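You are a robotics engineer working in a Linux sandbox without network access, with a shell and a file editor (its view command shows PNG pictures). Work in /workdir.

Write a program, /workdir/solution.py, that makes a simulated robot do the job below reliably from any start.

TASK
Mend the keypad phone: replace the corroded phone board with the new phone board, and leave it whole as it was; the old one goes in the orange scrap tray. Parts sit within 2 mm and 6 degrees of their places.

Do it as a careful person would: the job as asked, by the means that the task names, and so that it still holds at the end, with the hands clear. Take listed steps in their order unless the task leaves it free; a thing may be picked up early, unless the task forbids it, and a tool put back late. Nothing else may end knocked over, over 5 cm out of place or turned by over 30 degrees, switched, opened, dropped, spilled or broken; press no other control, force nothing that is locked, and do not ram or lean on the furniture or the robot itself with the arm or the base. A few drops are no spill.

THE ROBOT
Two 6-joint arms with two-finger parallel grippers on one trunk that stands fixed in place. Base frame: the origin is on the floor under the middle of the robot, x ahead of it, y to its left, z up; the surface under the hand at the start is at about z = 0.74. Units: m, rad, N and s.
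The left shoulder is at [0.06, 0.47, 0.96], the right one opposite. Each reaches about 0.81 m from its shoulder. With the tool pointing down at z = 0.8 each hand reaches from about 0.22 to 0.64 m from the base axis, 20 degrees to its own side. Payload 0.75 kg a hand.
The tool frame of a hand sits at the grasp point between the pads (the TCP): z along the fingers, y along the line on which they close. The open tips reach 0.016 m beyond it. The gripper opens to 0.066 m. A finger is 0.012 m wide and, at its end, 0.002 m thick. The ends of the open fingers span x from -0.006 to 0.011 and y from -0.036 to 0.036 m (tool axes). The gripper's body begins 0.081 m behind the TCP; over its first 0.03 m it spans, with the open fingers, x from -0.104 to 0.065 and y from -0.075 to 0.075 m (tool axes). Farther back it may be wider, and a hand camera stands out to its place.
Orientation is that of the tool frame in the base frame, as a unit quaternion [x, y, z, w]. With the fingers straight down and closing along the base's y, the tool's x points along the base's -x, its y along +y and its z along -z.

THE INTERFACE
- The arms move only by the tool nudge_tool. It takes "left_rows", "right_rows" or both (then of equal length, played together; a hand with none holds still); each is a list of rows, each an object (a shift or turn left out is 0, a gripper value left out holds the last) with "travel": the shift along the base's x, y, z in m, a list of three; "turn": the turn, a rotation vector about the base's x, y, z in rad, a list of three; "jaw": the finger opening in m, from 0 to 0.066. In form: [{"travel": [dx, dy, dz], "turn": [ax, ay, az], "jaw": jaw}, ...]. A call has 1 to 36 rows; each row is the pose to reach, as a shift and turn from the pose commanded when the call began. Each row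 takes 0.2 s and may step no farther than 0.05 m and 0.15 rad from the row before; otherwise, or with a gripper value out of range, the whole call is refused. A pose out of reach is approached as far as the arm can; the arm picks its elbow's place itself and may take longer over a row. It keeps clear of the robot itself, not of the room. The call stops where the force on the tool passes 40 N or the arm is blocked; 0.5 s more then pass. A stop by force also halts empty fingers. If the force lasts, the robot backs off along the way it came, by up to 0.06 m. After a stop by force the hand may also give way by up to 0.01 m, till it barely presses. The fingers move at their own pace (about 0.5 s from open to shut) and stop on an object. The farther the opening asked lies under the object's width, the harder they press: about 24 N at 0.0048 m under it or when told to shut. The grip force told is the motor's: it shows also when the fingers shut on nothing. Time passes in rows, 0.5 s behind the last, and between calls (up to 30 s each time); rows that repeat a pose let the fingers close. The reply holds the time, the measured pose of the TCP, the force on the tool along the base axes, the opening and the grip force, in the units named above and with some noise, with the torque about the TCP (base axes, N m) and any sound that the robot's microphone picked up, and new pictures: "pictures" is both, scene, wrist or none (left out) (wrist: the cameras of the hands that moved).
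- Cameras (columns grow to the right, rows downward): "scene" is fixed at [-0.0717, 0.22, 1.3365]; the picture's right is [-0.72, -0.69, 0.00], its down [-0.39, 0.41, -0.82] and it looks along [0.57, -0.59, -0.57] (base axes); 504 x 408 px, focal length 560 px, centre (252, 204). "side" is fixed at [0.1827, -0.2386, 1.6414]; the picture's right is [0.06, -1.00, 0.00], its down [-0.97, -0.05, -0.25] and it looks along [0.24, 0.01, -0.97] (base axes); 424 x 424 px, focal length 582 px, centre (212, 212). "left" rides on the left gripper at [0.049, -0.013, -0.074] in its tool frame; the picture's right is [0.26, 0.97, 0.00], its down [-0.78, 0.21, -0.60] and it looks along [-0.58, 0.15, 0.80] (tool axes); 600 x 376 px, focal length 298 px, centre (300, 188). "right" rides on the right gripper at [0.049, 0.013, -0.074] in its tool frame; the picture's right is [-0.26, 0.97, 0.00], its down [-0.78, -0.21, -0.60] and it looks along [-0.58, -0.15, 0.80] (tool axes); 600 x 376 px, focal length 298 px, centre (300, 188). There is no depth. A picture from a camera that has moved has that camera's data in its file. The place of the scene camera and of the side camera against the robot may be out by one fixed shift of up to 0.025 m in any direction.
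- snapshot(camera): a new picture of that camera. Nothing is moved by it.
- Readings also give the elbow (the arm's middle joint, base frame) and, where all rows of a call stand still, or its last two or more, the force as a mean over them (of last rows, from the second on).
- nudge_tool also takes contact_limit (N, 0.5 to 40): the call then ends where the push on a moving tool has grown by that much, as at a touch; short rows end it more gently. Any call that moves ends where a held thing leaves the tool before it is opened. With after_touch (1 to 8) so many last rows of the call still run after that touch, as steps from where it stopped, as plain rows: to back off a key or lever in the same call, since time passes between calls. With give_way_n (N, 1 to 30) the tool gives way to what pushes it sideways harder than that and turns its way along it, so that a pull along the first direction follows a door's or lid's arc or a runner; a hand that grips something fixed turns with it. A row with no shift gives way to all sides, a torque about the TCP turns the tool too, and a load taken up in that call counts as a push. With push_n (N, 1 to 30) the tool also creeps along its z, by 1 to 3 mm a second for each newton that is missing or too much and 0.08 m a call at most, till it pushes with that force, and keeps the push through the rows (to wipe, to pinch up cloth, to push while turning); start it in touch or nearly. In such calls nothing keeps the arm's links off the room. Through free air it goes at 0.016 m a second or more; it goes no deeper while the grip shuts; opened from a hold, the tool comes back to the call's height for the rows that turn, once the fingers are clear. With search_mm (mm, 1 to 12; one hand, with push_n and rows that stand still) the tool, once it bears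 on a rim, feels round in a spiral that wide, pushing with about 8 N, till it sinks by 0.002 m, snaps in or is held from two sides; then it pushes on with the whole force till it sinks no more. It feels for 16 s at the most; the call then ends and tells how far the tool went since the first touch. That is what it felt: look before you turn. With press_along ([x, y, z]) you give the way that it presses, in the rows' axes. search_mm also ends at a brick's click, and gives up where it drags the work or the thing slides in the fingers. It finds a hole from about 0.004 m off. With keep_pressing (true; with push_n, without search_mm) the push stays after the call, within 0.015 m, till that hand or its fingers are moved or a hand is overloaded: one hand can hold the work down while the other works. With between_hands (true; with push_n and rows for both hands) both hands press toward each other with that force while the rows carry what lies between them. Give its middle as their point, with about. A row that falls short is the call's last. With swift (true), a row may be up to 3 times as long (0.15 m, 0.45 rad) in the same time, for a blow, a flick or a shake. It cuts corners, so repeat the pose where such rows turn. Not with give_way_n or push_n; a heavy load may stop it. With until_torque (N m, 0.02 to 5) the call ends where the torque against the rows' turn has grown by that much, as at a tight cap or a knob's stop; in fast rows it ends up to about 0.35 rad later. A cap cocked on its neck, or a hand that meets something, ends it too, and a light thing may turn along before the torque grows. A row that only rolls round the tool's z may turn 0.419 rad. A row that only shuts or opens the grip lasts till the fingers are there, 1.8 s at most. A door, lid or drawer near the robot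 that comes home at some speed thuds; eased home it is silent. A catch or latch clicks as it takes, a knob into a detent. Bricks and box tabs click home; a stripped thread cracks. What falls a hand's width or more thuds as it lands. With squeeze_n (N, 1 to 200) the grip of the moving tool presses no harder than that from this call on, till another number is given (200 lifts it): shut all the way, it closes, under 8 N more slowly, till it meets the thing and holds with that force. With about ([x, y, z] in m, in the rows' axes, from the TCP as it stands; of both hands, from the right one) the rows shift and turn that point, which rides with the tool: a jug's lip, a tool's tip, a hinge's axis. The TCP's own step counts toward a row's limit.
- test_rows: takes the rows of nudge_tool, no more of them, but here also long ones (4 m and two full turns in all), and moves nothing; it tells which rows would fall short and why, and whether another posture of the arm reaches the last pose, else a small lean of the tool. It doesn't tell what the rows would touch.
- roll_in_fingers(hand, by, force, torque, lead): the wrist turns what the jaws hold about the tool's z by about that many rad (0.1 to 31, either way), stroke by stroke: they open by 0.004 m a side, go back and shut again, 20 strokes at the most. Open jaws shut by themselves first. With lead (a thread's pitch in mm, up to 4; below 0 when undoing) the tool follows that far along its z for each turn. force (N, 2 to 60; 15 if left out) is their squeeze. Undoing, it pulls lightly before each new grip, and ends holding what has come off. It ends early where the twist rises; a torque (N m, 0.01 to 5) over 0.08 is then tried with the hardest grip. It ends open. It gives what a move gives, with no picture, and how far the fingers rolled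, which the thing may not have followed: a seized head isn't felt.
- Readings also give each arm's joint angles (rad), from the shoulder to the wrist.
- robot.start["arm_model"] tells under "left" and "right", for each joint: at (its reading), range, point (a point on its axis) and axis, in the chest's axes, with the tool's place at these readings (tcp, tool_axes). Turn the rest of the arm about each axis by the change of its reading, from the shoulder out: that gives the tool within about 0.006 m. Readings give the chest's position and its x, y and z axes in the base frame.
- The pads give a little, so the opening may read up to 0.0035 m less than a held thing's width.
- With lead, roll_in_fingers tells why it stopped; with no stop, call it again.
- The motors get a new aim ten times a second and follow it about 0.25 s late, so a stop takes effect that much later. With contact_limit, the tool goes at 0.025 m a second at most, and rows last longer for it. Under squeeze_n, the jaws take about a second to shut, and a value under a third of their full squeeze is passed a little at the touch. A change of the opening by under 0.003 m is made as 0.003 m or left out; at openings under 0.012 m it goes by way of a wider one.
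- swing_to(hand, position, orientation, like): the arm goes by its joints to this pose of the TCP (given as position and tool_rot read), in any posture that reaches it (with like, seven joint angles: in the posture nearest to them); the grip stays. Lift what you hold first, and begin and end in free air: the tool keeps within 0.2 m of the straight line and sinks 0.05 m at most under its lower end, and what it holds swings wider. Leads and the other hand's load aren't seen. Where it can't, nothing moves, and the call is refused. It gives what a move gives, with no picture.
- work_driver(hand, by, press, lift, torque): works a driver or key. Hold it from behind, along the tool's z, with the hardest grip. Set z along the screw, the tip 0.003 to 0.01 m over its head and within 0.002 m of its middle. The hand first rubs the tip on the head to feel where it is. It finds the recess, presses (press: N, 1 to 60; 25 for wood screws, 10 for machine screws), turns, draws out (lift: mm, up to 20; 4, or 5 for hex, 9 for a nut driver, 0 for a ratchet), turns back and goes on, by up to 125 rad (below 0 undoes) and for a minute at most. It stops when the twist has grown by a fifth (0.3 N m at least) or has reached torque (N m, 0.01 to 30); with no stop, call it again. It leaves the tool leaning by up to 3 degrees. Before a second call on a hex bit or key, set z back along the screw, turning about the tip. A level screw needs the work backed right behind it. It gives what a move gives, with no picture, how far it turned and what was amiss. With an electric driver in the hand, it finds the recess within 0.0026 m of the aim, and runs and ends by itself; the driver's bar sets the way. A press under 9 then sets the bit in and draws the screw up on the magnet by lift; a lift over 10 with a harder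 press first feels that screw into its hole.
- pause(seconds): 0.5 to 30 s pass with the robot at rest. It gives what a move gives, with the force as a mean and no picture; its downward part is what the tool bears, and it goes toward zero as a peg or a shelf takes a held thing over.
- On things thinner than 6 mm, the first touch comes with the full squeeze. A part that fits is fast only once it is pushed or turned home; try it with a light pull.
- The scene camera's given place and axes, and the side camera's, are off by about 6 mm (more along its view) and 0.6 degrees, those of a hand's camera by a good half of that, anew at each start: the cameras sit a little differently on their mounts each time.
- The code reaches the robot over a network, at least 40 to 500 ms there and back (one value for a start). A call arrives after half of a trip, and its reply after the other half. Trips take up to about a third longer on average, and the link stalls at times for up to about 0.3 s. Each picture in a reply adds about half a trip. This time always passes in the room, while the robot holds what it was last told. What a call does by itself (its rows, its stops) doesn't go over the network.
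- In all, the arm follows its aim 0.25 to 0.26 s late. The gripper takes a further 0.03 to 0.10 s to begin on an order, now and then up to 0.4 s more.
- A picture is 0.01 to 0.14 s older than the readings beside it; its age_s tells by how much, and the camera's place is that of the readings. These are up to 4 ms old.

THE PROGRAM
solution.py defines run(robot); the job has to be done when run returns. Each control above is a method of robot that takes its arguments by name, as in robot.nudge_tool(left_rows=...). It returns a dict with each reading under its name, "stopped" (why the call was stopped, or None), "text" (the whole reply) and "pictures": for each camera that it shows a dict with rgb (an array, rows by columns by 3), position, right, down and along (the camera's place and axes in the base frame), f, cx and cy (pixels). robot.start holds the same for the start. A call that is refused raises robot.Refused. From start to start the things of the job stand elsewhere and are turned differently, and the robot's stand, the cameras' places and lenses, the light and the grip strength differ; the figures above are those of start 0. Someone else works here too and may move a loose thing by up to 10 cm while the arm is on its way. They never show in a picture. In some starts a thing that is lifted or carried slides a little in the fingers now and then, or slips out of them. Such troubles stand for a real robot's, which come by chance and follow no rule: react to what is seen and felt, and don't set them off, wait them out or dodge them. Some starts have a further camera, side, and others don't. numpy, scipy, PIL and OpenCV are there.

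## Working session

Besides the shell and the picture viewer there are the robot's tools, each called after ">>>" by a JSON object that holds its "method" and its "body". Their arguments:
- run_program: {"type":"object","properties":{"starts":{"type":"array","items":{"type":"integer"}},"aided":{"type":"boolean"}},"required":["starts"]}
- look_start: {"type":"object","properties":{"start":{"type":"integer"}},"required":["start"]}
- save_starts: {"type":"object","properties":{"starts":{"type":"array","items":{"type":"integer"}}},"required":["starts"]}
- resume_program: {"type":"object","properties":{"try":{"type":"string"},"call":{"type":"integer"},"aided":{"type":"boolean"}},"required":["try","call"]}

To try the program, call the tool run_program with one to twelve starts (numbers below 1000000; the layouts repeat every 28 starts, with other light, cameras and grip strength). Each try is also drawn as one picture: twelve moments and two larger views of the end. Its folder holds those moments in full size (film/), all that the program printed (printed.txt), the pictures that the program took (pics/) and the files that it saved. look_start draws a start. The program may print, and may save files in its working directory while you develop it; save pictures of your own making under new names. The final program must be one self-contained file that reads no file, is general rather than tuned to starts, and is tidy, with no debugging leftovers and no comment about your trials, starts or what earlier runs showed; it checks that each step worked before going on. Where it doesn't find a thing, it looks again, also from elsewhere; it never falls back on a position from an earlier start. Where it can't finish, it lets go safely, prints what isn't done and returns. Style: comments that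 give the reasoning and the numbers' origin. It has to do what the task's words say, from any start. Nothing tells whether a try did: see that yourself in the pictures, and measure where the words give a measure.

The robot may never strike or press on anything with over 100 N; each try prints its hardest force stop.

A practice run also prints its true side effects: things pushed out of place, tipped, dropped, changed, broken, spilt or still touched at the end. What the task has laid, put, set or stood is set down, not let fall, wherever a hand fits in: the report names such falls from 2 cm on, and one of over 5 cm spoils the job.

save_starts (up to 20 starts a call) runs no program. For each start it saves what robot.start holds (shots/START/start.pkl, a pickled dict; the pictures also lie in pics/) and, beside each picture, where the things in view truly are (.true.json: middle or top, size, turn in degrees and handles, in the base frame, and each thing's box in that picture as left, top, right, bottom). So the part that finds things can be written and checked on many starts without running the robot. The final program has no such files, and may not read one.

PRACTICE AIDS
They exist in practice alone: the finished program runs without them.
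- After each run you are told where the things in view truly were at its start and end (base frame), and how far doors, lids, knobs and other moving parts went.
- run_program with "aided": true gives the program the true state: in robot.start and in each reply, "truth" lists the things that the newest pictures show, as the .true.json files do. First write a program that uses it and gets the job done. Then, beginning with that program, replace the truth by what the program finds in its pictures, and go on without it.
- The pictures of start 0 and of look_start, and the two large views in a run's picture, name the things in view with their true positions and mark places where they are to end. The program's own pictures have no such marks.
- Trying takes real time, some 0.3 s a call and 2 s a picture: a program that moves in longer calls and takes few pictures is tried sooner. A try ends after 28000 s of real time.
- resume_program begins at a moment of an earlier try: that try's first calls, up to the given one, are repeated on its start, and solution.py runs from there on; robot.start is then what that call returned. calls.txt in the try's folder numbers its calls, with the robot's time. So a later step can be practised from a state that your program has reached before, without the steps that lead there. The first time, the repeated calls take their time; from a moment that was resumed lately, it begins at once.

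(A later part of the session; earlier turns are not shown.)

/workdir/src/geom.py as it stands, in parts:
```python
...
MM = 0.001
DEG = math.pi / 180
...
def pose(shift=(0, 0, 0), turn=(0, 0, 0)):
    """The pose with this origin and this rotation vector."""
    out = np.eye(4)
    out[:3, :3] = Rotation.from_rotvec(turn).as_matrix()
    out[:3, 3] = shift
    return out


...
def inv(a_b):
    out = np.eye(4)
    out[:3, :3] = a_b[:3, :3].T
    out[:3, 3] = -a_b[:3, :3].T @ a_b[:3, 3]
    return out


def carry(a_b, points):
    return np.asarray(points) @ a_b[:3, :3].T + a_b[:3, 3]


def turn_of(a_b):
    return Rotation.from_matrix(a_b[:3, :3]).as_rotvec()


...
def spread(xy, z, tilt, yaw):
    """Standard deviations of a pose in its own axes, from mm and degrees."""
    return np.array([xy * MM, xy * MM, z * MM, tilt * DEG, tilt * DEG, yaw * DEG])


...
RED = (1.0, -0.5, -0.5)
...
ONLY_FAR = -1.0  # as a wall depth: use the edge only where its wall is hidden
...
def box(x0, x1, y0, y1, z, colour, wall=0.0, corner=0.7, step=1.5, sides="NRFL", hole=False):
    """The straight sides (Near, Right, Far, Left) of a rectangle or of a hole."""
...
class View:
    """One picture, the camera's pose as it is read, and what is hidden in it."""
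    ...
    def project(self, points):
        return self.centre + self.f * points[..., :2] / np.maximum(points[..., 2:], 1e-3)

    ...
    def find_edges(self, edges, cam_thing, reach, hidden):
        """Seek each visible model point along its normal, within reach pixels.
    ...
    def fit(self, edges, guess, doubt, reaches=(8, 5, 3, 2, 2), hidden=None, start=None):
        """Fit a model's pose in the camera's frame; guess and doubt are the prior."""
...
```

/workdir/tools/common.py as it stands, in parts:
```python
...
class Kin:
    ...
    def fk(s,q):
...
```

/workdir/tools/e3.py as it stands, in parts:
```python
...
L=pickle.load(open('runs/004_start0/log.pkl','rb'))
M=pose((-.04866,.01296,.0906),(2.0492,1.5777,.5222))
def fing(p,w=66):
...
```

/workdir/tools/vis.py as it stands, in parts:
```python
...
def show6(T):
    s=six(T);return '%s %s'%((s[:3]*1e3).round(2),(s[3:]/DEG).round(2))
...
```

```bash
cd /workdir; cat > tools/e4.py <<'E'
from e3 import *
par=dict(y=0,ax=-6.5,bx=3.0,cx=2.78,cy=.66,dx=-6.5,dy=.9,ex=-2.17,ey=4.24)
V=[];P=[]
for s in range(28):
    v=View(pickle.load(open(f'shots/{s}/start.pkl','rb'))['pictures']['right'])
    f=v.fit(fing(par),inv(M),spread(4,4,.4,.4),reaches=(25,16,10,6,3,2,2));V.append(v);P.append(f.pose)
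# joint LSQ incl. jaw series with priors on the mounts
from scipy.optimize import least_squares
obs=[]
W=[66]*28
for i,w in zip((66,67,68,69,70),(66,50,40,30,20)):
    V.append(View(L[i]['pictures']['right']));P.append(P[0]);W.append(w)
keys=['bx','cx','cy','dx','dy','ex','ey']
x=np.r_[[par[k] for k in keys],np.concatenate([six(M@T)/spread(3,3,.35,.35) for T in P[:28]])]
def unpack(x):
    p=dict(par);p.update(zip(keys,x));p['ax']=p['bx']-9.5
    D=x[len(keys):].reshape(-1,6)*spread(3,3,.35,.35)
    return p,[inv(M)@pose(d[:3],d[3:]) for d in list(D)+[D[0]]*5]
for it in range(4):
    p,P=unpack(x)
    obs=[v.find_edges(fing(p,w),T,3,v.hidden) for v,T,w in zip(V,P,W)]
    def res(x):
        p,P=unpack(x);r=[x[len(keys):]*.3];Es={w:fing(p,w) for w in set(W)}
        for v,T,w,(i,pl,n,f,c) in zip(V,P,W,obs):
            m=f-np.sum(n*v.project(carry(T,Es[w][i,:3])),1);r.append(((c-1.5)/4).clip(0,1)*m/np.sqrt(1+(m/.7)**2))
        return np.concatenate(r)
    o=least_squares(res,x,max_nfev=4);x=o.x
    print(np.sqrt(np.mean(o.fun**2)),{k:round(float(a),2) for k,a in zip(keys,x)})
p,P=unpack(x)
D=np.array([six(M@T) for T in P[:28]]);print('mean',D.mean(0)*1e3,'sd',D.std(0)*1e3);print(show6(M@P[0]))
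for k in (0,5,9,13,28,29,30,31,32):
    v,T,w=V[k],P[k],W[k];i,pl,n,f,c=v.find_edges(fing(p,w),T,3,v.hidden);m=f-np.sum(n*v.project(carry(T,pl)),1)
    print(k,w,np.array([np.median(m[a:b]) for a,b in ((0,10),(10,20),(20,30),(30,40),(40,50),(50,60),(60,70),(70,80),(80,90),(90,100))]))
E
python3 tools/e4.py
```

```text
0.25249422310151864 {'bx': 1.38, 'cx': 3.46, 'cy': 0.93, 'dx': -8.77, 'dy': 2.32, 'ex': -2.15, 'ey': 3.92}
0.14442223085389033 {'bx': 1.24, 'cx': 3.42, 'cy': 0.9, 'dx': -8.55, 'dy': 2.06, 'ex': -2.09, 'ey': 4.14}
0.14155334480362863 {'bx': 1.26, 'cx': 3.43, 'cy': 0.91, 'dx': -8.57, 'dy': 2.06, 'ex': -2.1, 'ey': 4.1}
0.14107717825616184 {'bx': 1.26, 'cx': 3.43, 'cy': 0.91, 'dx': -8.57, 'dy': 2.07, 'ex': -2.1, 'ey': 4.1}
mean [-0.    0.75  0.23  0.1   0.06  0.94] sd [2.54 1.98 3.2  3.23 3.53 3.01]
[-2.38  0.16  7.39] [ 0.19  0.19 -0.18]
0 66 [ 0.04 -0.05  0.02  0.16 -0.02 -0.01 -0.08  0.01  0.   -0.  ]
5 66 [ 0.01  0.13 -0.05  0.01  0.01 -0.06  0.03  0.06  0.01  0.03]
9 66 [-0.05  0.04  0.04  0.01  0.07 -0.01 -0.    0.02 -0.02  0.01]
13 66 [ 0.05 -3.12 -3.16  0.11 -0.06 -0.07  0.04  0.05 -0.01  0.05]
28 66 [-0.11 -0.06 -0.08  0.1  -0.11  0.02 -0.04  0.05  0.1   0.05]
29 50 [ 0.06  0.07 -0.02  0.04 -0.04 -0.01 -0.08 -0.01  0.01  0.05]
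30 40 [ 0.32 -0.03  0.01  0.05  0.    0.04 -0.07 -0.14 -0.05 -0.03]
31 30 [ 0.06 -0.87 -0.03 -0.5   0.06  0.15  0.08 -0.14 -0.11 -0.13]
32 20 [ 0.09 -0.1   0.06 -0.28  0.09  0.17  0.06 -0.16 -0.18 -0.19]
```

```bash
cd /workdir
cat > tools/e5.py <<'E'
from vis import *
L=pickle.load(open('runs/004_start0/log.pkl','rb'))
def make(p):
    return np.vstack([box(-p['hl'],p['hl'],-p['hw'],p['hw'],46.6-p['dz'],RED,ONLY_FAR,corner=9),
      box(p['s0'],p['s1'],-p['sw'],p['sw'],46.6,RED,ONLY_FAR,hole=True,corner=1.5),
      box(p['k0'],p['k1'],-p['kw'],p['kw'],46.6,RED,ONLY_FAR,hole=True,corner=1.5)])
par=dict(hl=59.88,hw=26,s0=7.46,s1=41,sw=16.36,k0=-51.68,k1=-10.39,kw=18.56,dz=.86)
E=make(par);E[:,:3]=(E[:,:3]-(0,0,.0466))*.993+(0,0,.0466)
M=pose((-.04866,.01296,.0906),(2.0492,1.5777,.5222))
CH=inv(M)@pose(np.array([-2.38,.16,7.39])*MM,np.array([.19,.19,-.18])*DEG)
K=Kin(pickle.load(open('shots/0/start.pkl','rb')))
for i in list(range(1,9))+list(range(21,67)):
    v=View(L[i]['pictures']['right'])
    G=inv(v.read)@pose((0.446,-0.239,0.746),(0.02,-.02,0.04))
    f=v.fit(E,G,spread(8,8,3,3),reaches=(20,14,10,6,4,3,2,2))
    true=pose((.445,-.245,.74))@inv(f.pose)@CH; read=v.read@inv(M)
    dx=true[:3,3]-read[:3,3];dw=turn_of(true@inv(read))
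    q=np.array(L[i]['right_joint angles'])[K.idx];J=K.fk(q)[2]
    dq=np.linalg.solve(J,np.r_[dx+np.cross(dw,read[:3,2]*.016),dw])
    print(i,'cmd',L[i]['cmd'][0]*1e3,'true',true[:3,3]*1e3,'true-read',dx*1e3,dw/DEG,'dq',(dq*1e3).round(0))
E
python3 tools/e5.py
```

```text
1 cmd [ 380. -245.  900.] true [ 378.11 -251.67  883.69] true-read [-0.29 -2.98 -0.24] [-0.8   1.12 -2.47] dq [ -6.  10. -13.   0.  28.  37.]
2 cmd [ 400. -245.  830.] true [ 400.8  -248.55  816.06] true-read [ 0.21 -3.09  0.24] [-0.8   1.54 -2.49] dq [ -8.  12. -22.   4.  40.  33.]
3 cmd [ 420. -245.  840.] true [ 412.64 -248.71  825.96] true-read [ 0.35 -1.9   1.92] [-1.15  1.33 -2.12] dq [ -6.  12. -23.   2.  36.  37.]
4 cmd [ 450. -245.  830.] true [ 440.54 -247.84  818.55] true-read [ 1.03 -1.7   2.9 ] [-1.48  1.61 -1.84] dq [ -5.  21. -40.   3.  48.  40.]
5 cmd [ 420. -220.  850.] true [ 419.49 -225.57  825.41] true-read [ 0.65 -3.16  0.19] [-1.07  1.62 -2.6 ] dq [ -8.  17. -30.   3.  47.  36.]
6 cmd [ 440. -200.  830.] true [ 438.6  -206.66  813.29] true-read [ 0.7  -3.06  1.08] [-0.47  1.53 -2.52] dq [-11.  12. -25.  11.  40.  27.]
7 cmd [ 420. -270.  850.] true [ 417.66 -274.54  825.86] true-read [-0.36 -2.88 -0.51] [ 0.05  1.32 -2.37] dq [-12.   8. -11.  15.  22.  21.]
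8 cmd [ 440. -290.  830.] true [ 436.56 -293.36  815.38] true-read [-0.12 -2.15  1.14] [-1.23  1.68 -2.22] dq [ -1.  15. -31.  -9.  51.  43.]
21 cmd [ 410. -245.  835.] true [ 407.92 -250.25  810.25] true-read [ 0.18 -2.95  0.  ] [-0.83  1.41 -2.49] dq [ -7.  12. -21.   2.  37.  35.]
22 cmd [ 411. -245.  835.] true [ 407.84 -250.32  810.41] true-read [ 0.15 -2.96  0.06] [-0.8   1.41 -2.5 ] dq [ -7.  12. -21.   3.  37.  34.]
23 cmd [ 412. -245.  835.] true [ 407.89 -250.32  810.61] true-read [ 0.37 -2.8  -0.05] [-0.83  1.42 -2.51] dq [ -7.  13. -22.   2.  38.  35.]
24 cmd [ 413. -245.  835.] true [ 408.24 -250.89  810.9 ] true-read [ 0.45 -2.85 -0.03] [-0.86  1.4  -2.51] dq [ -7.  13. -23.   2.  38.  36.]
25 cmd [ 414. -245.  835.] true [ 409.29 -250.78  811.64] true-read [ 0.21 -2.84  0.32] [-0.87  1.42 -2.49] dq [ -7.  12. -22.   1.  39.  36.]
26 cmd [ 415. -245.  835.] true [ 410.66 -250.54  812.95] true-read [ 0.36 -2.78  0.07] [-0.82  1.45 -2.49] dq [ -7.  13. -23.   3.  39.  35.]
27 cmd [ 416. -245.  835.] true [ 412.75 -250.06  814.27] true-read [ 0.23 -2.74  0.06] [-0.85  1.39 -2.53] dq [ -6.  13. -22.   1.  38.  37.]
28 cmd [ 415. -245.  835.] true [ 412.93 -249.96  814.41] true-read [ 0.28 -2.76 -0.01] [-0.91  1.38 -2.52] dq [ -6.  13. -23.  -0.  39.  38.]
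29 cmd [ 414. -245.  835.] true [ 412.91 -249.98  814.44] true-read [ 0.25 -2.79  0.02] [-0.89  1.36 -2.51] dq [ -6.  13. -22.   0.  38.  38.]
30 cmd [ 413. -245.  835.] true [ 412.82 -250.01  814.5 ] true-read [ 0.27 -2.82 -0.01] [-0.85  1.37 -2.53] dq [ -6.  13. -22.   1.  37.  37.]
31 cmd [ 412. -245.  835.] true [ 412.13 -250.45  814.12] true-read [ 0.21 -2.88  0.06] [-0.77  1.4  -2.53] dq [ -7.  12. -21.   3.  37.  35.]
32 cmd [ 411. -245.  835.] true [ 410.39 -251.44  812.62] true-read [ 0.19 -2.8  -0.15] [-0.86  1.42 -2.47] dq [ -6.  13. -22.   1.  38.  36.]
33 cmd [ 410. -245.  835.] true [ 409.83 -251.71  812.4 ] true-read [ 0.12 -2.81 -0.14] [-0.87  1.41 -2.47] dq [ -6.  13. -22.   1.  38.  36.]
34 cmd [ 409. -245.  835.] true [ 408.41 -251.25  811.79] true-read [ 0.27 -3.02 -0.01] [-0.84  1.42 -2.5 ] dq [ -7.  13. -22.   2.  38.  35.]
35 cmd [ 408. -245.  835.] true [ 407.03 -251.94  811.04] true-read [ 0.05 -2.82  0.11] [-0.98  1.39 -2.49] dq [ -6.  13. -22.  -1.  39.  38.]
36 cmd [ 410. -245.  835.] true [ 407.07 -251.92  811.25] true-read [ 0.04 -2.83  0.2 ] [-0.88  1.42 -2.5 ] dq [ -6.  12. -22.   1.  39.  36.]
37 cmd [ 410. -244.  835.] true [ 407.26 -251.72  811.52] true-read [ 0.07 -2.78  0.14] [-0.97  1.43 -2.5 ] dq [ -6.  13. -23.  -0.  40.  38.]
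38 cmd [ 410. -243.  835.] true [ 406.83 -250.84  811.81] true-read [ 0.31 -2.93  0.02] [-0.91  1.38 -2.54] dq [ -7.  13. -22.   0.  38.  37.]
39 cmd [ 410. -242.  835.] true [ 407.1  -250.63  812.15] true-read [ 0.41 -2.97  0.04] [-0.87  1.41 -2.53] dq [ -7.  13. -23.   2.  38.  36.]
40 cmd [ 410. -241.  835.] true [ 407.17 -249.38  812.74] true-read [ 0.27 -3.1   0.08] [-0.78  1.39 -2.48] dq [ -8.  12. -21.   3.  37.  34.]
41 cmd [ 410. -240.  835.] true [ 407.08 -248.05  813.42] true-read [ 0.25 -2.79  0.14] [-0.92  1.36 -2.5 ] dq [ -6.  13. -22.   0.  38.  37.]
42 cmd [ 410. -239.  835.] true [ 408.02 -247.45  814.29] true-read [ 0.17 -3.23  0.02] [-0.79  1.41 -2.47] dq [ -8.  12. -20.   3.  37.  33.]
43 cmd [ 410. -240.  835.] true [ 408.21 -247.25  814.45] true-read [ 0.21 -3.17 -0.04] [-0.83  1.4  -2.48] dq [ -7.  12. -21.   2.  37.  35.]
44 cmd [ 410. -241.  835.] true [ 408.31 -247.2   814.59] true-read [ 0.18 -3.24 -0.02] [-0.76  1.4  -2.48] dq [ -8.  12. -20.   3.  36.  33.]
45 cmd [ 410. -242.  835.] true [ 408.36 -247.16  814.64] true-read [ 0.21 -3.21 -0.07] [-0.78  1.37 -2.47] dq [ -8.  12. -20.   2.  36.  34.]
46 cmd [ 410. -243.  835.] true [ 408.45 -247.11  814.68] true-read [ 0.26 -3.19 -0.05] [-0.81  1.39 -2.49] dq [ -8.  12. -21.   2.  37.  34.]
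47 cmd [ 410. -244.  835.] true [ 408.96 -247.99  814.7 ] true-read [ 0.41 -2.85 -0.12] [-0.79  1.38 -2.48] dq [ -7.  13. -22.   2.  36.  35.]
48 cmd [ 410. -245.  835.] true [ 409.15 -247.96  814.65] true-read [ 0.4  -2.79 -0.1 ] [-0.9   1.4  -2.49] dq [ -6.  14. -23.   0.  39.  37.]
49 cmd [ 410. -246.  835.] true [ 409.23 -249.7   814.22] true-read [-0.1  -3.    0.12] [-0.86  1.41 -2.5 ] dq [ -6.  12. -21.   1.  38.  36.]
50 cmd [ 410. -247.  835.] true [ 409.23 -250.09  814.18] true-read [-0.08 -3.    0.09] [-0.96  1.4  -2.5 ] dq [ -6.  12. -21.  -1.  39.  38.]
51 cmd [ 410. -245.  835.] true [ 409.14 -250.28  814.15] true-read [ 0.14 -2.87 -0.14] [-0.82  1.4  -2.51] dq [ -7.  13. -21.   2.  37.  36.]
52 cmd [ 410. -245.  836.] true [ 409.02 -250.31  814.24] true-read [ 0.14 -2.9  -0.05] [-0.86  1.41 -2.51] dq [ -7.  13. -22.   1.  38.  36.]
53 cmd [ 410. -245.  837.] true [ 408.55 -250.69  814.4 ] true-read [ 0.18 -3.07  0.11] [-0.7  1.4 -2.5] dq [ -8.  11. -20.   4.  36.  33.]
54 cmd [ 410. -245.  838.] true [ 408.23 -250.81  814.59] true-read [ 0.19 -3.01  0.06] [-0.82  1.41 -2.49] dq [ -7.  12. -21.   2.  37.  35.]
55 cmd [ 410. -245.  839.] true [ 407.49 -251.31  814.87] true-read [ 0.22 -2.82  0.05] [-0.72  1.41 -2.5 ] dq [ -8.  12. -21.   4.  36.  33.]
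56 cmd [ 410. -245.  840.] true [ 407.1  -251.43  815.14] true-read [ 0.2  -2.74 -0.01] [-0.9   1.35 -2.5 ] dq [ -6.  13. -22.   0.  37.  37.]
57 cmd [ 410. -245.  841.] true [ 407.21 -251.44  815.51] true-read [-0.04 -2.87  0.13] [-0.8   1.42 -2.48] dq [ -7.  12. -21.   3.  37.  34.]
58 cmd [ 410. -245.  840.] true [ 407.26 -251.4   815.72] true-read [-0.03 -2.95  0.14] [-0.79  1.39 -2.49] dq [ -7.  11. -20.   3.  36.  35.]
59 cmd [ 410. -245.  839.] true [ 407.3  -251.35  815.96] true-read [-0.03 -2.93  0.16] [-0.8   1.4  -2.51] dq [ -7.  12. -20.   3.  37.  35.]
60 cmd [ 410. -245.  838.] true [ 407.41 -251.27  816.11] true-read [-0.07 -2.89  0.18] [-0.82  1.38 -2.5 ] dq [ -7.  11. -20.   2.  37.  36.]
61 cmd [ 410. -245.  837.] true [ 407.83 -251.04  816.2 ] true-read [ 0.28 -3.02 -0.19] [-0.79  1.38 -2.5 ] dq [ -8.  13. -21.   3.  36.  35.]
62 cmd [ 410. -245.  836.] true [ 408.93 -250.28  816.15] true-read [ 0.08 -2.94 -0.06] [-0.9   1.38 -2.51] dq [ -6.  13. -21.   0.  37.  37.]
63 cmd [ 410. -245.  835.] true [ 409.31 -250.    816.08] true-read [ 0.29 -2.78  0.1 ] [-0.98  1.35 -2.49] dq [ -5.  13. -23.  -2.  39.  39.]
64 cmd [ 410. -245.  834.] true [ 409.63 -249.86  816.  ] true-read [ 0.35 -2.95  0.14] [-0.88  1.37 -2.46] dq [ -7.  12. -22.   0.  38.  36.]
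65 cmd [ 410. -245.  833.] true [ 410.15 -249.55  815.81] true-read [ 0.4  -3.13 -0.06] [-0.82  1.38 -2.5 ] dq [ -7.  12. -21.   1.  37.  36.]
66 cmd [ 410. -245.  835.] true [ 409.53 -249.87  815.79] true-read [ 0.4  -2.88  0.01] [-0.89  1.39 -2.5 ] dq [ -6.  13. -23.   0.  38.  37.]
```

```bash
cd /workdir
cat > dev_ctl.py <<'E'
import pickle
JO=[0,1,3,4,5,6]
class Kin:
    def __init__(s,start,side='right'):
        m=start['arm_model'][side]
        s.at=np.array(m['at'])[JO]; s.pt=np.array(m['point'])[JO]+start['chest position']; s.ax=np.array(m['axis'])[JO]
        s.ax/=np.linalg.norm(s.ax,axis=1)[:,None]
        s.T=pose(np.array(m['tcp'])+start['chest position'],Rotation.from_matrix(np.array(m['tool_axes']).T).as_rotvec())
    def fk(s,q):
        T=np.eye(4);A=[];P=[]
        for i in range(6):
            A.append(T[:3,:3]@s.ax[i]);P.append(carry(T,s.pt[i]))
            T=T@pose(s.pt[i],s.ax[i]*(q[i]-s.at[i]))@pose(-s.pt[i])
        T=T@s.T
        return T,np.r_[np.cross(A,T[:3,3]-np.array(P)).T,np.array(A).T]
    def ik(s,G,q):
        q=np.array(q,float)
        for _ in range(4):
            T,J=s.fk(q); q+=np.linalg.solve(J,gap(T,G))
        return q
def gap(A,B): return np.r_[B[:3,3]-A[:3,3],turn_of(B@inv(A))]
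def run(robot):
    K=Kin(robot.start);S={'r':robot.start,'p':np.zeros(6),'c':np.zeros(6)};log=[]
    D=np.array([3.5,10,8,2.5,4,3.5])*1e-3
    def q(): return np.array(S['r']['right_joint angles'])[JO]
    def read(): return pose(S['r']['right_position'],Rotation.from_quat(S['r']['right_tool_rot']).as_rotvec())
    def call(cmds,tag):
        q0=q();T0=K.fk(q0)[0]
        rows=[]
        for c in cmds:
            g=gap(T0,K.fk(q0+c)[0]);rows.append({'travel':list(g[:3]),'turn':list(g[3:])})
        S['r']=robot.nudge_tool(right_rows=rows,pictures='none')
        log.append(dict(tag=tag,cmds=np.array(cmds),q0=q0,q=q(),T=read(),F=S['r']['right_ft_force'],t=S['r']['clock']))
    def go(G,relax,tag):
        q0=q();T0=K.fk(q0)[0];g=gap(read(),G)
        n=int(max(np.linalg.norm(g[:3])/0.02,np.linalg.norm(g[3:])/.08))+1
        cm=[];p=S['p'].copy();ql=q0
        for k in range(1,n+1):
            W=pose(g[:3]*k/n+T0[:3,3],(Rotation.from_rotvec(g[3:]*k/n)*Rotation.from_matrix(T0[:3,:3])).as_rotvec())
            qk=K.ik(W,ql);mv=abs(qk-ql)>0.0007;p=np.where(mv,np.sign(qk-ql)*D,p);ql=np.where(mv,qk,ql)
            cm.append(ql-q0+p-S['p'])
        cm+=[cm[-1]]*2
        if relax: cm+=[cm[-1]]+[cm[-1]-p*.7];p=p*.3
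        call(cm,tag);S['p']=p
        e=gap(G,read());log[-1]['e']=e
        return e
    rng=np.random.default_rng(1)
    C=pose((0.42,-0.245,0.86),(0,math.pi,0))
    go(C,0,'i');go(C,0,'i')
    for mode in (0,1):
        for t in range(10):
            G=pose(rng.uniform(-.004,.004,3))@C
            print(mode,[ (go(G,mode,('m',mode,k))[:3]*1e3).round(1).tolist() for k in range(4)])
    for t in range(10):
        # decaying dither about the middle of the band
        G=pose(rng.uniform(-.004,.004,3))@C;out=[]
        for k in range(3):
            q0=q();T0,J=K.fk(q0);dq=np.linalg.solve(J,gap(read(),G))-S['p'];S['p']=np.zeros(6)
            cm=[]
            for j,a in enumerate([1.9,1.7,1.5,1.35,1.2,1.1,1,.9,.75]): cm+=[dq+(-1)**j*a*D*(1,1,-1,1,1,1)]*2
            call(cm+[dq]*2,('d',k));e=gap(G,read());log[-1]['e']=e;out.append((e[:3]*1e3).round(1).tolist())
        print('dither',out)
    for k in range(8):
        call([np.zeros(6)]*3,'hold');print('hold',(gap(G,read())[:3]*1e3).round(1),((q()-log[-1]['q0'])*1e3).round(0))
    # joint by joint hysteresis
    for j in range(6):
        for sg,n in ((1,8),(-1,16),(1,16),(-1,8)):
            for k in range(n//2):
                c=np.zeros(6);c[j]=sg*(0.008 if j in (1,2) else 0.005);call([c]*3,('h',j))
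    pickle.dump(log,open('log.pkl','wb'))
E
cat src/geom.py dev_ctl.py > solution.py
```

```text
(no output)
```

>>> {"method": "run_program", "body": {"starts": [0,3,7], "aided": true}}

```text
start 0: the program ran to its end; ended at 462 s after 264 calls; force stops 0; side effects: none; picture: runs/005_start0/film.png
truly, at the start (base frame, m): new phone board middle [0.441, -0.15, 0.755], turned -89.0 degrees; small phone screen middle [0.467, -0.245, 0.782], turned -90.0 degrees; black keypad middle [0.418, -0.245, 0.783], turned -90.0 degrees; red front cover middle [0.445, -0.245, 0.78], turned -90.0 degrees; scrap top [0.445, -0.05, 0.744], turned -90.0 degrees; woofer middle [0.315, 0.105, 0.756], turned -90.0 degrees; woofer middle [0.405, 0.105, 0.756], turned -90.0 degrees; orange scrap tray middle [0.445, -0.05, 0.751], turned -90.0 degrees; tweeter middle [0.49, 0.105, 0.752], turned -90.0 degrees; blue board rest middle [0.44, -0.15, 0.746], turned -89.0 degrees; grey front panel middle [0.405, 0.197, 0.748], turned -90.0 degrees; grey parts rest middle [0.43, -0.35, 0.746], turned -90.0 degrees; phone holder middle [0.445, -0.245, 0.762], turned -90.0 degrees; green parts rest middle [0.43, -0.425, 0.746], turned -90.0 degrees; phone leaflet middle [0.625, -0.274, 0.887], turned -88.0 degrees; brown speaker cabinet middle [0.405, 0.3, 0.771], turned -90.0 degrees
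truly, at the end (base frame, m): new phone board middle [0.441, -0.15, 0.755], turned -89.0 degrees; small phone screen middle [0.467, -0.245, 0.782], turned -90.0 degrees; black keypad middle [0.418, -0.245, 0.783], turned -90.0 degrees; red front cover middle [0.445, -0.245, 0.78], turned -90.0 degrees; scrap top [0.445, -0.05, 0.744], turned -90.0 degrees; phone holder middle [0.445, -0.245, 0.762], turned -90.0 degrees; blue board rest middle [0.44, -0.15, 0.746], turned -89.0 degrees; grey parts rest middle [0.43, -0.35, 0.746], turned -90.0 degrees; phone leaflet middle [0.625, -0.274, 0.887], turned -88.0 degrees; green parts rest middle [0.43, -0.425, 0.746], turned -90.0 degrees; woofer middle [0.315, 0.105, 0.756], turned -90.0 degrees; orange scrap tray middle [0.445, -0.05, 0.751], turned -90.0 degrees; woofer middle [0.405, 0.105, 0.756], turned -90.0 degrees; tweeter middle [0.49, 0.105, 0.752], turned -90.0 degrees; grey front panel middle [0.405, 0.197, 0.748], turned -90.0 degrees; brown speaker cabinet middle [0.405, 0.3, 0.771], turned -90.0 degrees
5, -2.5, 0.8], [0.5, 1.6, 0.6], [-3.7, -2.3, -3.4]]
0 [[1.8, 0.6, 1.2], [-1.0, -0.4, -0.7], [0.6, -0.1, 0.5], [0.5, 0.4, 0.5]]
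0 [[-1.1, -0.5, -1.5], [1.0, 1.1, 0.8], [-1.2, -1.1, -1.0], [0.4, 0.3, 2.4]]
0 [[-0.9, -0.3, -3.0], [0.3, -0.6, 1.3], [1.6, 0.7, 1.4], [-1.0, -0.4, -0.0]]
0 [[1.3, 1.1, 0.4], [-2.2, -1.2, -1.6], [2.0, 0.2, 0.9], [-0.6, -0.4, -1.0]]
0 [[-1.2, -1.1, -0.5], [1.1, 1.3, 1.5], [0.9, 0.1, 0.3], [-1.4, 0.1, -0.7]]
0 [[0.4, 0.7, -0.9], [-0.4, 0.1, -0.0], [0.2, 0.5, 2.3], [-0.3, -1.0, -0.5]]
0 [[-0.0, 1.1, 1.1], [0.3, -1.1, -1.5], [-0.6, 0.3, 0.4], [-0.0, -0.8, -0.3]]
0 [[-0.2, 0.8, 0.8], [0.8, -0.2, 0.8], [0.0, -0.4, -0.0], [1.3, 1.1, -0.4]]
0 [[-1.1, -1.3, -2.4], [-0.3, -0.9, -0.1], [0.8, 1.4, 0.8], [-3.5, -2.9, -1.6]]
1 [[3.2, 3.1, 4.2], [-0.2, -1.4, -0.1], [0.1, 0.7, 0.0], [-1.5, -0.4, -1.8]]
1 [[0.8, -0.2, 1.1], [0.9, 1.1, -1.3], [-0.6, -0.0, -0.1], [-0.1, -0.1, -0.0]]
1 [[0.1, 0.2, -0.6], [-0.3, -0.1, 0.1], [0.6, -0.4, 0.4], [-0.7, -0.0, 0.5]]
1 [[1.5, 1.4, 1.3], [-2.6, -2.3, -2.7], [1.3, 1.7, 2.3], [-1.0, -0.3, -1.4]]
1 [[1.5, -0.4, 3.1], [-0.4, 0.2, -1.4], [0.8, -1.1, 0.3], [-1.0, 1.2, -1.3]]
1 [[-0.7, -0.8, 0.2], [2.1, 0.7, 1.1], [-0.7, -0.4, -0.8], [0.3, 0.2, -1.1]]
1 [[-1.9, -0.7, -0.1], [0.4, 0.3, 0.7], [-0.1, -0.5, 1.0], [-0.2, 0.4, -0.9]]
1 [[1.2, -0.4, 0.7], [0.4, 0.7, 0.4], [-1.0, 0.5, -0.3], [2.2, 0.8, 1.4]]
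1 [[-1.6, -1.0, -2.7], [0.4, -0.3, 0.9], [-0.2, -0.4, 1.1], [-0.8, 1.2, -0.3]]
1 [[-0.1, 0.1, 0.1], [-0.2, -0.2, -1.4], [1.1, -0.4, 1.1], [0.1, -1.1, -1.6]]
dither [[-1.1, 0.8, 1.2], [0.6, 0.4, 1.0], [-0.4, 0.0, 0.0]]
dither [[1.2, 0.0, -0.5], [0.3, 0.4, -0.1], [-1.0, -0.8, -0.3]]
dither [[-0.1, -0.3, 0.6], [-0.0, 0.3, -0.2], [0.3, 0.7, 0.5]]
dither [[-0.5, 0.1, -0.1], [1.0, -0.4, -1.0], [-0.2, 0.4, 1.1]]
dither [[-0.7, -0.3, -0.4], [0.2, -0.1, 0.1], [0.8, -0.2, -0.6]]
dither [[-0.2, 0.3, 0.0], [-0.6, -0.1, -0.4], [1.6, 0.0, 1.0]]
dither [[-1.7, -0.7, -0.2], [-0.3, 0.5, -0.4], [-0.4, -0.4, 0.1]]
dither [[0.4, 0.1, 0.0], [0.4, 1.2, 0.4], [-0.9, -1.1, -1.4]]
dither [[0.8, 0.3, 0.3], [0.1, 0.5, 0.9], [-0.1, 0.2, -0.6]]
dither [[-0.2, -1.6, 0.2], [-0.7, 0.8, -0.0], [0.9, -0.7, 0.3]]
hold [ 0.9 -0.7  0.3] [ 0. -2.  2.  0.  0.  0.]
hold [ 0.9 -0.7  0.3] [ 0.  0.  0.  0. -2.  0.]
hold [ 0.9 -0.7  0.3] [0. 0. 0. 0. 0. 0.]
hold [ 0.9 -0.7  0.3] [0. 0. 0. 0. 0. 0.]
hold [ 0.9 -0.7  0.4] [0. 0. 0. 0. 0. 0.]
hold [ 0.9 -0.6  0.4] [0. 0. 0. 0. 0. 0.]
hold [ 0.9 -0.6  0.4] [0. 0. 0. 0. 0. 0.]
hold [ 0.9 -0.6  0.4] [0. 0. 0. 0. 0. 0.]

start 3: the program ran to its end; ended at 497 s after 264 calls; force stops 0; side effects: none; picture: runs/005_start3/film.png
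truly, at the start (base frame, m): new phone board middle [0.466, -0.139, 0.755], turned -79.0 degrees; small phone screen middle [0.517, -0.245, 0.782], turned -90.0 degrees; black keypad middle [0.468, -0.245, 0.783], turned -90.0 degrees; red front cover middle [0.495, -0.245, 0.78], turned -90.0 degrees; scrap top [0.495, -0.05, 0.744], turned -90.0 degrees; woofer middle [0.365, 0.105, 0.756], turned -90.0 degrees; woofer middle [0.455, 0.105, 0.756], turned -90.0 degrees; green parts rest middle [0.48, -0.425, 0.746], turned -90.0 degrees; orange scrap tray middle [0.495, -0.05, 0.751], turned -90.0 degrees; grey parts rest middle [0.48, -0.35, 0.746], turned -90.0 degrees; blue board rest middle [0.465, -0.139, 0.746], turned -79.0 degrees; tweeter middle [0.54, 0.105, 0.752], turned -90.0 degrees; grey front panel middle [0.455, 0.197, 0.748], turned -90.0 degrees; phone holder middle [0.495, -0.245, 0.762], turned -90.0 degrees; brown speaker cabinet middle [0.455, 0.3, 0.771], turned -90.0 degrees; phone leaflet middle [0.679, -0.238, 0.887], turned -92.0 degrees
truly, at the end (base frame, m): new phone board middle [0.466, -0.139, 0.755], turned -79.0 degrees; small phone screen middle [0.517, -0.245, 0.782], turned -90.0 degrees; black keypad middle [0.468, -0.245, 0.783], turned -90.0 degrees; red front cover middle [0.495, -0.245, 0.78], turned -90.0 degrees; scrap top [0.495, -0.05, 0.744], turned -90.0 degrees; phone holder middle [0.495, -0.245, 0.762], turned -90.0 degrees; blue board rest middle [0.465, -0.139, 0.746], turned -79.0 degrees; grey parts rest middle [0.48, -0.35, 0.746], turned -90.0 degrees; green parts rest middle [0.48, -0.425, 0.746], turned -90.0 degrees; woofer middle [0.365, 0.105, 0.756], turned -90.0 degrees; orange scrap tray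 middle [0.495, -0.05, 0.751], turned -90.0 degrees; woofer middle [0.455, 0.105, 0.756], turned -90.0 degrees; phone leaflet middle [0.679, -0.238, 0.887], turned -92.0 degrees; tweeter middle [0.54, 0.105, 0.752], turned -90.0 degrees; grey front panel middle [0.455, 0.197, 0.748], turned -90.0 degrees; brown speaker cabinet middle [0.455, 0.3, 0.771], turned -90.0 degrees
1.0, -1.1, -0.7], [-0.2, 0.9, -0.6], [0.3, -0.8, -1.4]]
0 [[0.2, -1.1, 0.3], [-0.9, 1.5, 1.6], [0.6, -1.2, -0.3], [-1.2, 1.4, 0.7]]
0 [[0.5, -0.8, -0.2], [-1.2, 0.5, -1.2], [0.3, -1.1, 0.8], [-0.8, 0.9, 1.0]]
0 [[0.2, -0.1, -1.5], [-0.7, 1.0, 0.1], [0.1, -1.4, -0.1], [0.3, 1.5, 0.9]]
0 [[1.9, -1.4, 1.3], [-1.1, 0.9, -0.1], [1.1, -0.3, -0.0], [0.2, 0.6, -1.3]]
0 [[-0.1, -1.0, -1.5], [-0.8, 0.9, 0.4], [0.3, 0.4, 0.4], [-0.0, -1.9, -0.2]]
0 [[-0.0, 0.7, 2.4], [1.2, -1.6, -0.2], [-1.2, 1.2, 1.0], [0.9, -0.4, 0.1]]
0 [[-1.3, 0.7, -1.0], [0.7, -0.7, -0.4], [-0.8, 1.2, -0.5], [0.1, -0.9, 0.3]]
0 [[0.8, -0.1, 2.9], [0.3, 0.4, -0.1], [-2.1, -1.8, -1.9], [2.4, 2.4, 0.7]]
0 [[-1.5, -1.4, -2.6], [1.4, 0.8, 1.0], [-3.6, -0.6, -1.2], [2.4, -0.6, 1.7]]
1 [[-0.8, 1.6, 3.3], [-0.6, -2.1, -1.2], [1.1, 2.1, -0.2], [0.6, -0.5, -2.2]]
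1 [[-1.8, -0.1, -0.6], [1.6, -0.5, 1.1], [-1.1, -0.2, -0.5], [0.8, 1.1, 1.2]]
1 [[-0.6, 0.6, -1.2], [1.7, -0.0, 1.7], [-1.0, -0.6, -0.6], [-0.1, -0.7, 0.4]]
1 [[0.3, 1.0, -0.4], [0.1, -1.3, 0.1], [-0.8, 0.9, 0.1], [1.9, 1.2, 2.5]]
1 [[-1.5, -0.3, -0.9], [-0.0, -0.3, 0.4], [0.8, 0.0, 0.1], [-0.1, 0.6, 0.8]]
1 [[-1.3, -0.1, -1.4], [0.9, -0.2, 0.7], [-0.4, 0.4, -0.7], [1.0, 0.7, 1.2]]
1 [[-1.3, -0.4, -2.0], [1.0, -1.2, 1.6], [-2.6, 0.3, 0.1], [4.3, -0.1, 0.7]]
1 [[0.2, 0.4, -0.1], [-0.4, -1.8, -0.5], [-1.1, 1.8, -0.4], [-0.4, -1.5, -0.3]]
1 [[-0.9, 0.0, -3.1], [2.0, 0.3, 2.7], [-2.6, -1.8, -0.3], [0.9, 0.7, 1.8]]
1 [[-1.4, -1.0, 0.1], [2.3, 2.6, -0.1], [0.6, -1.6, -3.1], [-0.8, 2.6, 0.8]]
dither [[-1.5, -1.8, 0.7], [1.5, 0.9, 0.5], [-0.2, -0.4, -1.4]]
dither [[-2.1, -1.8, 1.4], [-0.2, 1.7, -1.7], [2.0, 0.0, 2.8]]
dither [[-1.4, 1.0, -1.5], [0.8, -0.8, 0.3], [0.8, 1.0, 0.6]]
dither [[-2.4, -1.7, -2.6], [0.9, 0.5, 1.7], [1.6, 1.7, 0.4]]
dither [[-0.4, -0.2, -1.5], [-1.6, 0.3, 2.2], [2.1, -1.3, -1.9]]
dither [[1.1, -0.1, 2.4], [-2.7, -0.5, -3.0], [2.2, 1.1, 2.9]]
dither [[-0.6, -2.2, -2.8], [-0.5, 0.6, -0.3], [0.4, -0.1, 1.4]]
dither [[-0.8, 1.7, 0.5], [0.0, -2.0, 0.5], [1.0, 0.3, -2.3]]
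dither [[-1.1, 1.8, 0.5], [-0.2, -2.2, 0.5], [-1.0, 1.5, 0.7]]
dither [[0.4, -1.3, -0.8], [0.8, 1.1, 0.9], [-0.2, 0.6, 1.2]]
hold [-0.2  0.5  1.2] [0. 0. 0. 0. 0. 0.]
hold [-0.2  0.5  1.2] [0. 0. 0. 0. 0. 0.]
hold [-0.2  0.5  1.2] [0. 0. 0. 0. 0. 0.]
hold [-0.2  0.4  1.2] [0. 0. 0. 0. 0. 0.]
hold [-0.2  0.4  1.3] [0. 0. 0. 0. 0. 0.]
hold [-0.2  0.4  1.3] [ 0. -2.  0.  0.  0.  0.]
hold [-0.2  0.4  1.3] [0. 0. 0. 0. 0. 0.]
hold [-0.2  0.3  1.3] [ 0.  0.  0. -1.  0.  0.]

start 7: the program ran to its end; ended at 487 s after 264 calls; force stops 0; side effects: none; picture: runs/005_start7/film.png
truly, at the start (base frame, m): new phone board middle [0.473, -0.141, 0.755], turned -100.0 degrees; small phone screen middle [0.467, -0.245, 0.782], turned -90.0 degrees; black keypad middle [0.418, -0.245, 0.783], turned -90.0 degrees; red front cover middle [0.445, -0.245, 0.78], turned -90.0 degrees; scrap top [0.445, -0.05, 0.744], turned -90.0 degrees; woofer middle [0.315, 0.105, 0.756], turned -90.0 degrees; woofer middle [0.405, 0.105, 0.756], turned -90.0 degrees; orange scrap tray middle [0.445, -0.05, 0.751], turned -90.0 degrees; tweeter middle [0.49, 0.105, 0.752], turned -90.0 degrees; blue board rest middle [0.472, -0.14, 0.746], turned -100.0 degrees; grey front panel middle [0.405, 0.197, 0.748], turned -90.0 degrees; phone holder middle [0.445, -0.245, 0.762], turned -90.0 degrees; brown speaker cabinet middle [0.405, 0.3, 0.771], turned -90.0 degrees; grey parts rest middle [0.43, -0.35, 0.746], turned -90.0 degrees; green parts rest middle [0.43, -0.425, 0.746], turned -90.0 degrees; phone leaflet middle [0.626, -0.302, 0.887], turned -89.0 degrees
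truly, at the end (base frame, m): new phone board middle [0.473, -0.141, 0.755], turned -100.0 degrees; small phone screen middle [0.467, -0.245, 0.782], turned -90.0 degrees; black keypad middle [0.418, -0.245, 0.783], turned -90.0 degrees; red front cover middle [0.445, -0.245, 0.78], turned -90.0 degrees; scrap top [0.445, -0.05, 0.744], turned -90.0 degrees; phone holder middle [0.445, -0.245, 0.762], turned -90.0 degrees; grey parts rest middle [0.43, -0.35, 0.746], turned -90.0 degrees; blue board rest middle [0.472, -0.14, 0.746], turned -100.0 degrees; phone leaflet middle [0.626, -0.302, 0.887], turned -89.0 degrees; green parts rest middle [0.43, -0.425, 0.746], turned -90.0 degrees; woofer middle [0.315, 0.105, 0.756], turned -90.0 degrees; orange scrap tray middle [0.445, -0.05, 0.751], turned -90.0 degrees; woofer middle [0.405, 0.105, 0.756], turned -90.0 degrees; tweeter middle [0.49, 0.105, 0.752], turned -90.0 degrees; grey front panel middle [0.405, 0.197, 0.748], turned -90.0 degrees; brown speaker cabinet middle [0.405, 0.3, 0.771], turned -90.0 degrees
 0.4], [1.5, -2.3, 0.6], [-1.3, 0.3, 0.0], [0.0, -1.7, -0.5]]
0 [[-1.5, -0.1, -2.1], [0.9, -0.1, -0.7], [-1.9, -0.5, 0.0], [2.7, 0.0, 0.2]]
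0 [[-2.6, 0.5, -1.6], [1.1, -0.3, 1.3], [-0.6, 0.9, -1.3], [1.0, -1.0, 2.2]]
0 [[-0.5, -0.9, -0.0], [-0.0, 0.4, 1.7], [0.4, -0.2, -0.3], [-0.4, 0.2, -0.0]]
0 [[1.8, 0.6, 0.3], [-3.5, -0.7, -2.5], [2.8, 0.3, 1.0], [-1.9, 0.3, 0.1]]
0 [[1.2, -1.3, -0.7], [-0.0, 2.1, 1.9], [0.3, -1.5, -0.9], [-1.2, 1.9, 0.9]]
0 [[-1.2, -3.2, -2.1], [2.5, 2.4, 1.3], [-1.2, -1.4, -0.6], [2.3, 1.5, 2.8]]
0 [[0.2, 1.3, 1.0], [-2.4, -4.3, -1.9], [0.7, 2.1, 0.2], [-1.4, -0.8, -0.6]]
0 [[1.2, 1.1, 0.1], [-1.8, -1.4, -2.7], [0.6, 1.0, -0.0], [1.0, 0.1, 0.3]]
0 [[-0.5, -0.7, 0.7], [0.7, 1.5, 2.0], [1.1, -1.0, -0.6], [-1.9, 0.7, -1.6]]
1 [[2.0, -1.4, 2.1], [-0.8, 1.5, 0.4], [-0.7, -0.8, -1.7], [-0.6, -0.8, 0.3]]
1 [[-0.5, 0.2, 1.9], [0.7, -0.0, 0.2], [0.9, -0.5, -1.5], [1.1, 0.7, 1.4]]
1 [[-1.8, -0.9, -3.6], [1.5, 1.0, 0.5], [-1.4, -0.3, -0.1], [0.5, -0.4, 2.1]]
1 [[-0.1, 0.1, -0.5], [-0.1, -0.1, -0.2], [0.5, 0.3, 1.1], [0.9, 0.2, 0.5]]
1 [[-0.4, -1.6, -0.1], [-0.0, 2.9, -0.0], [0.5, -1.2, 0.2], [-1.2, 0.3, -1.0]]
1 [[1.3, -0.2, 0.1], [-1.9, 0.1, -1.6], [2.0, -1.0, 2.2], [-1.4, 0.2, 1.5]]
1 [[1.3, 0.8, 0.2], [-1.5, -0.5, -1.3], [0.0, -0.3, 0.2], [0.2, 0.1, -0.7]]
1 [[0.6, -0.2, 0.8], [-1.5, 0.5, -0.2], [0.6, -0.5, -0.3], [-0.4, 0.6, -0.5]]
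1 [[0.2, 0.8, -2.0], [-0.1, -2.1, -0.4], [2.5, 2.3, 2.4], [-1.4, -3.7, -0.8]]
1 [[-0.3, 2.3, 1.7], [-0.8, -1.1, 0.2], [0.8, 1.6, 0.2], [-1.5, -2.3, -1.7]]
dither [[1.3, 3.0, 0.5], [-1.0, -1.0, -0.1], [0.4, 0.4, 0.0]]
dither [[-1.1, 0.1, -0.3], [1.5, -1.0, -1.3], [0.1, 0.9, 1.5]]
dither [[-1.6, -1.5, -0.8], [1.7, 1.1, 1.6], [-0.0, 1.4, -0.2]]
dither [[-0.3, -1.9, -1.2], [1.2, 0.5, 0.9], [-0.7, 0.1, -0.7]]
dither [[-1.0, -0.1, -1.1], [0.0, 0.8, 0.8], [1.0, 0.7, 1.8]]
dither [[0.1, -0.9, -0.7], [-0.7, -0.4, -1.4], [0.4, 1.1, 0.4]]
dither [[-0.6, -0.8, -1.7], [0.5, 0.0, 1.1], [0.9, 0.2, 1.3]]
dither [[-0.8, -0.3, -0.3], [-0.5, 0.4, -0.5], [-0.3, -0.9, 0.1]]
dither [[-0.6, -0.4, 1.0], [0.4, 0.8, -0.6], [1.2, 0.1, 1.1]]
dither [[0.2, 0.1, 0.1], [-0.2, 0.5, -0.4], [-0.6, -1.7, -0.8]]
hold [-0.5 -1.7 -0.7] [0. 0. 0. 0. 0. 0.]
hold [-0.4 -1.6 -0.5] [ 0.  0. -2.  0.  0.  0.]
hold [-0.4 -1.6 -0.4] [0. 0. 0. 0. 0. 0.]
hold [-0.3 -1.5 -0.4] [0. 0. 0. 0. 0. 0.]
hold [-0.3 -1.5 -0.3] [0. 0. 0. 0. 0. 0.]
hold [-0.3 -1.5 -0.3] [0. 0. 0. 0. 0. 0.]
hold [-0.3 -1.6 -0.4] [0. 0. 0. 0. 0. 0.]
hold [-0.2 -1.6 -0.4] [0. 0. 0. 0. 0. 0.]
```

```bash
cd /workdir; cat > tools/e6.py <<'E'
from vis import *
np.set_printoptions(precision=0,linewidth=250)
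for s in (0,3,7):
    L=pickle.load(open(f'runs/005_start{s}/log.pkl','rb'))
    for j in range(6):
        H=[l for l in L if l['tag']==('h',j)]
        c=np.cumsum([l['cmds'][-1][j] for l in H]);q=np.array([l['q']-H[0]['q0'] for l in H])
        oth=np.delete(np.diff(q,axis=0),j,1)
        print(s,j,'cmd-q',((c-q[:,j])*1e3).round().astype(int),'others rms',(oth.std(0)*1e3).round(1).tolist())
    print('dt',np.diff([l['t'] for l in L[-10:]]).round(2).tolist())
E
python3 tools/e6.py
```

```text
0 0 cmd-q [ 4  4  7  1 -4  0 -1 -5 -3 -3 -1 -4  1  1  4  4  4  2  3  5  0 -3 -1 -1] others rms [0.4, 0.8, 2.3, 2.4, 2.8]
0 1 cmd-q [  8   9  14  11   3  -5 -13 -15 -18 -17 -19 -20 -12  -4   4   7  13  11  12   8   0  -6 -14 -17] others rms [0.3, 0.6, 0.8, 2.4, 1.9]
0 2 cmd-q [ 5  4  9  6 -2 -6 -2 -8 -4 -7 -6 -4  4  7  6  4  7  9  3  4 -2 -5 -2  0] others rms [0.0, 0.7, 2.1, 2.5, 1.8]
0 3 cmd-q [ -2   0   5  -4  -7 -11 -12  -3  -3  -6  -8 -11  -6  -1   0   2   0   0   0  -1  -6  -7  -9 -14] others rms [0.0, 0.4, 0.0, 1.7, 2.2]
0 4 cmd-q [  5  10   5  10   5   3  -2  -5 -10  -3  -1   1   6   1   6  -1   4   9   5   8   3  -2  -3  -3] others rms [0.0, 0.4, 0.7, 1.9, 0.8]
0 5 cmd-q [ -5  -2   3   4  -1  -7 -12 -10  -7 -12 -17  -8  -3  -1   4  -2   1  -7  -2  -1  -6   0  -7 -14] others rms [0.0, 0.0, 1.0, 2.6, 2.0]
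dt [1.3, 1.3, 1.3, 1.3, 1.3, 1.3, 1.3, 1.3, 1.2]
3 0 cmd-q [ 3  3  4  2 -1 -1  0  0 -2 -3 -1 -5  0  4  3  3  5  5  4  2 -1 -1  0  0] others rms [0.0, 0.6, 0.0, 3.4, 1.6]
3 1 cmd-q [  8   7   6   7  -1  -9 -15 -16 -13 -20 -21 -20 -12  -2   4   8   6   4   5   4  -4 -12 -17 -19] others rms [0.2, 0.8, 0.3, 3.6, 0.4]
3 2 cmd-q [  8   6   1   4  -4  -7  -6 -10  -8  -7  -5  -4   4   7   3   5   6   2   7  -1  -5 -10 -11  -9] others rms [0.3, 0.8, 1.4, 3.1, 2.8]
3 3 cmd-q [ 5  4  4  9  4 -1 -6  1 -4  3 -2 -3  2  7  0  5 10 11  4  9  2 -3 -2 -7] others rms [0.6, 0.4, 0.9, 1.9, 1.7]
3 4 cmd-q [  5  -6  -1  -4  -9  -8  -9  -9 -12 -10  -8 -13  -8  -5   0   3   3   1   1   1  -6  -9  -9 -12] others rms [0.0, 0.6, 0.8, 1.7, 1.1]
3 5 cmd-q [ 5  3  1  6  1 -4 -2 -7  2 -3 -8 -1  4 -1  4  9  3  8 13 -1  7  2 -3 -7] others rms [0.0, 0.9, 0.8, 2.7, 1.2]
dt [1.4, 1.4, 1.4, 1.4, 1.5, 1.5, 1.4, 1.4, 1.5]
7 0 cmd-q [ 2  0  5 -1 -6 -2 -3 -5 -7 -3 -4 -6 -1 -1  0  2  2  0  3  3 -2 -4 -7 -2] others rms [0.2, 1.0, 3.0, 2.8, 2.8]
7 1 cmd-q [  8  13  14  13   3  -3 -11 -17 -11 -12 -15 -18  -8   0   8   9   5  11   9  10   2  -6 -14 -17] others rms [0.0, 1.0, 1.2, 3.6, 1.6]
7 2 cmd-q [  6   2   6   4  -4  -5  -8  -5 -10  -7 -10 -11  -3   0   2   2   8   4  10   6  -1  -3  -4  -7] others rms [0.0, 0.8, 1.6, 3.6, 1.6]
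7 3 cmd-q [ 5  5  1  3 -1 -6  3 -2 -5 -8  1 -4  1  2  2  2  2  3  3  8  3 -2 -4 -3] others rms [0.0, 0.6, 0.8, 1.7, 1.2]
7 4 cmd-q [ 5  2  7  0  0 -5 -7  4 -1  3 -2  1  6  1  6  2  7 -2  3  7  0 -2 -3 -7] others rms [0.2, 0.2, 0.7, 2.3, 2.2]
7 5 cmd-q [ 5  2  3  8  3 -2  4  0 -5  3 -1 -6 -1  6  1  6  9  5  7  1 -4  2 -3 -6] others rms [0.0, 0.0, 0.8, 3.1, 1.5]
dt [1.4, 1.4, 1.4, 1.4, 1.3, 1.4, 1.4, 1.4, 1.4]
```

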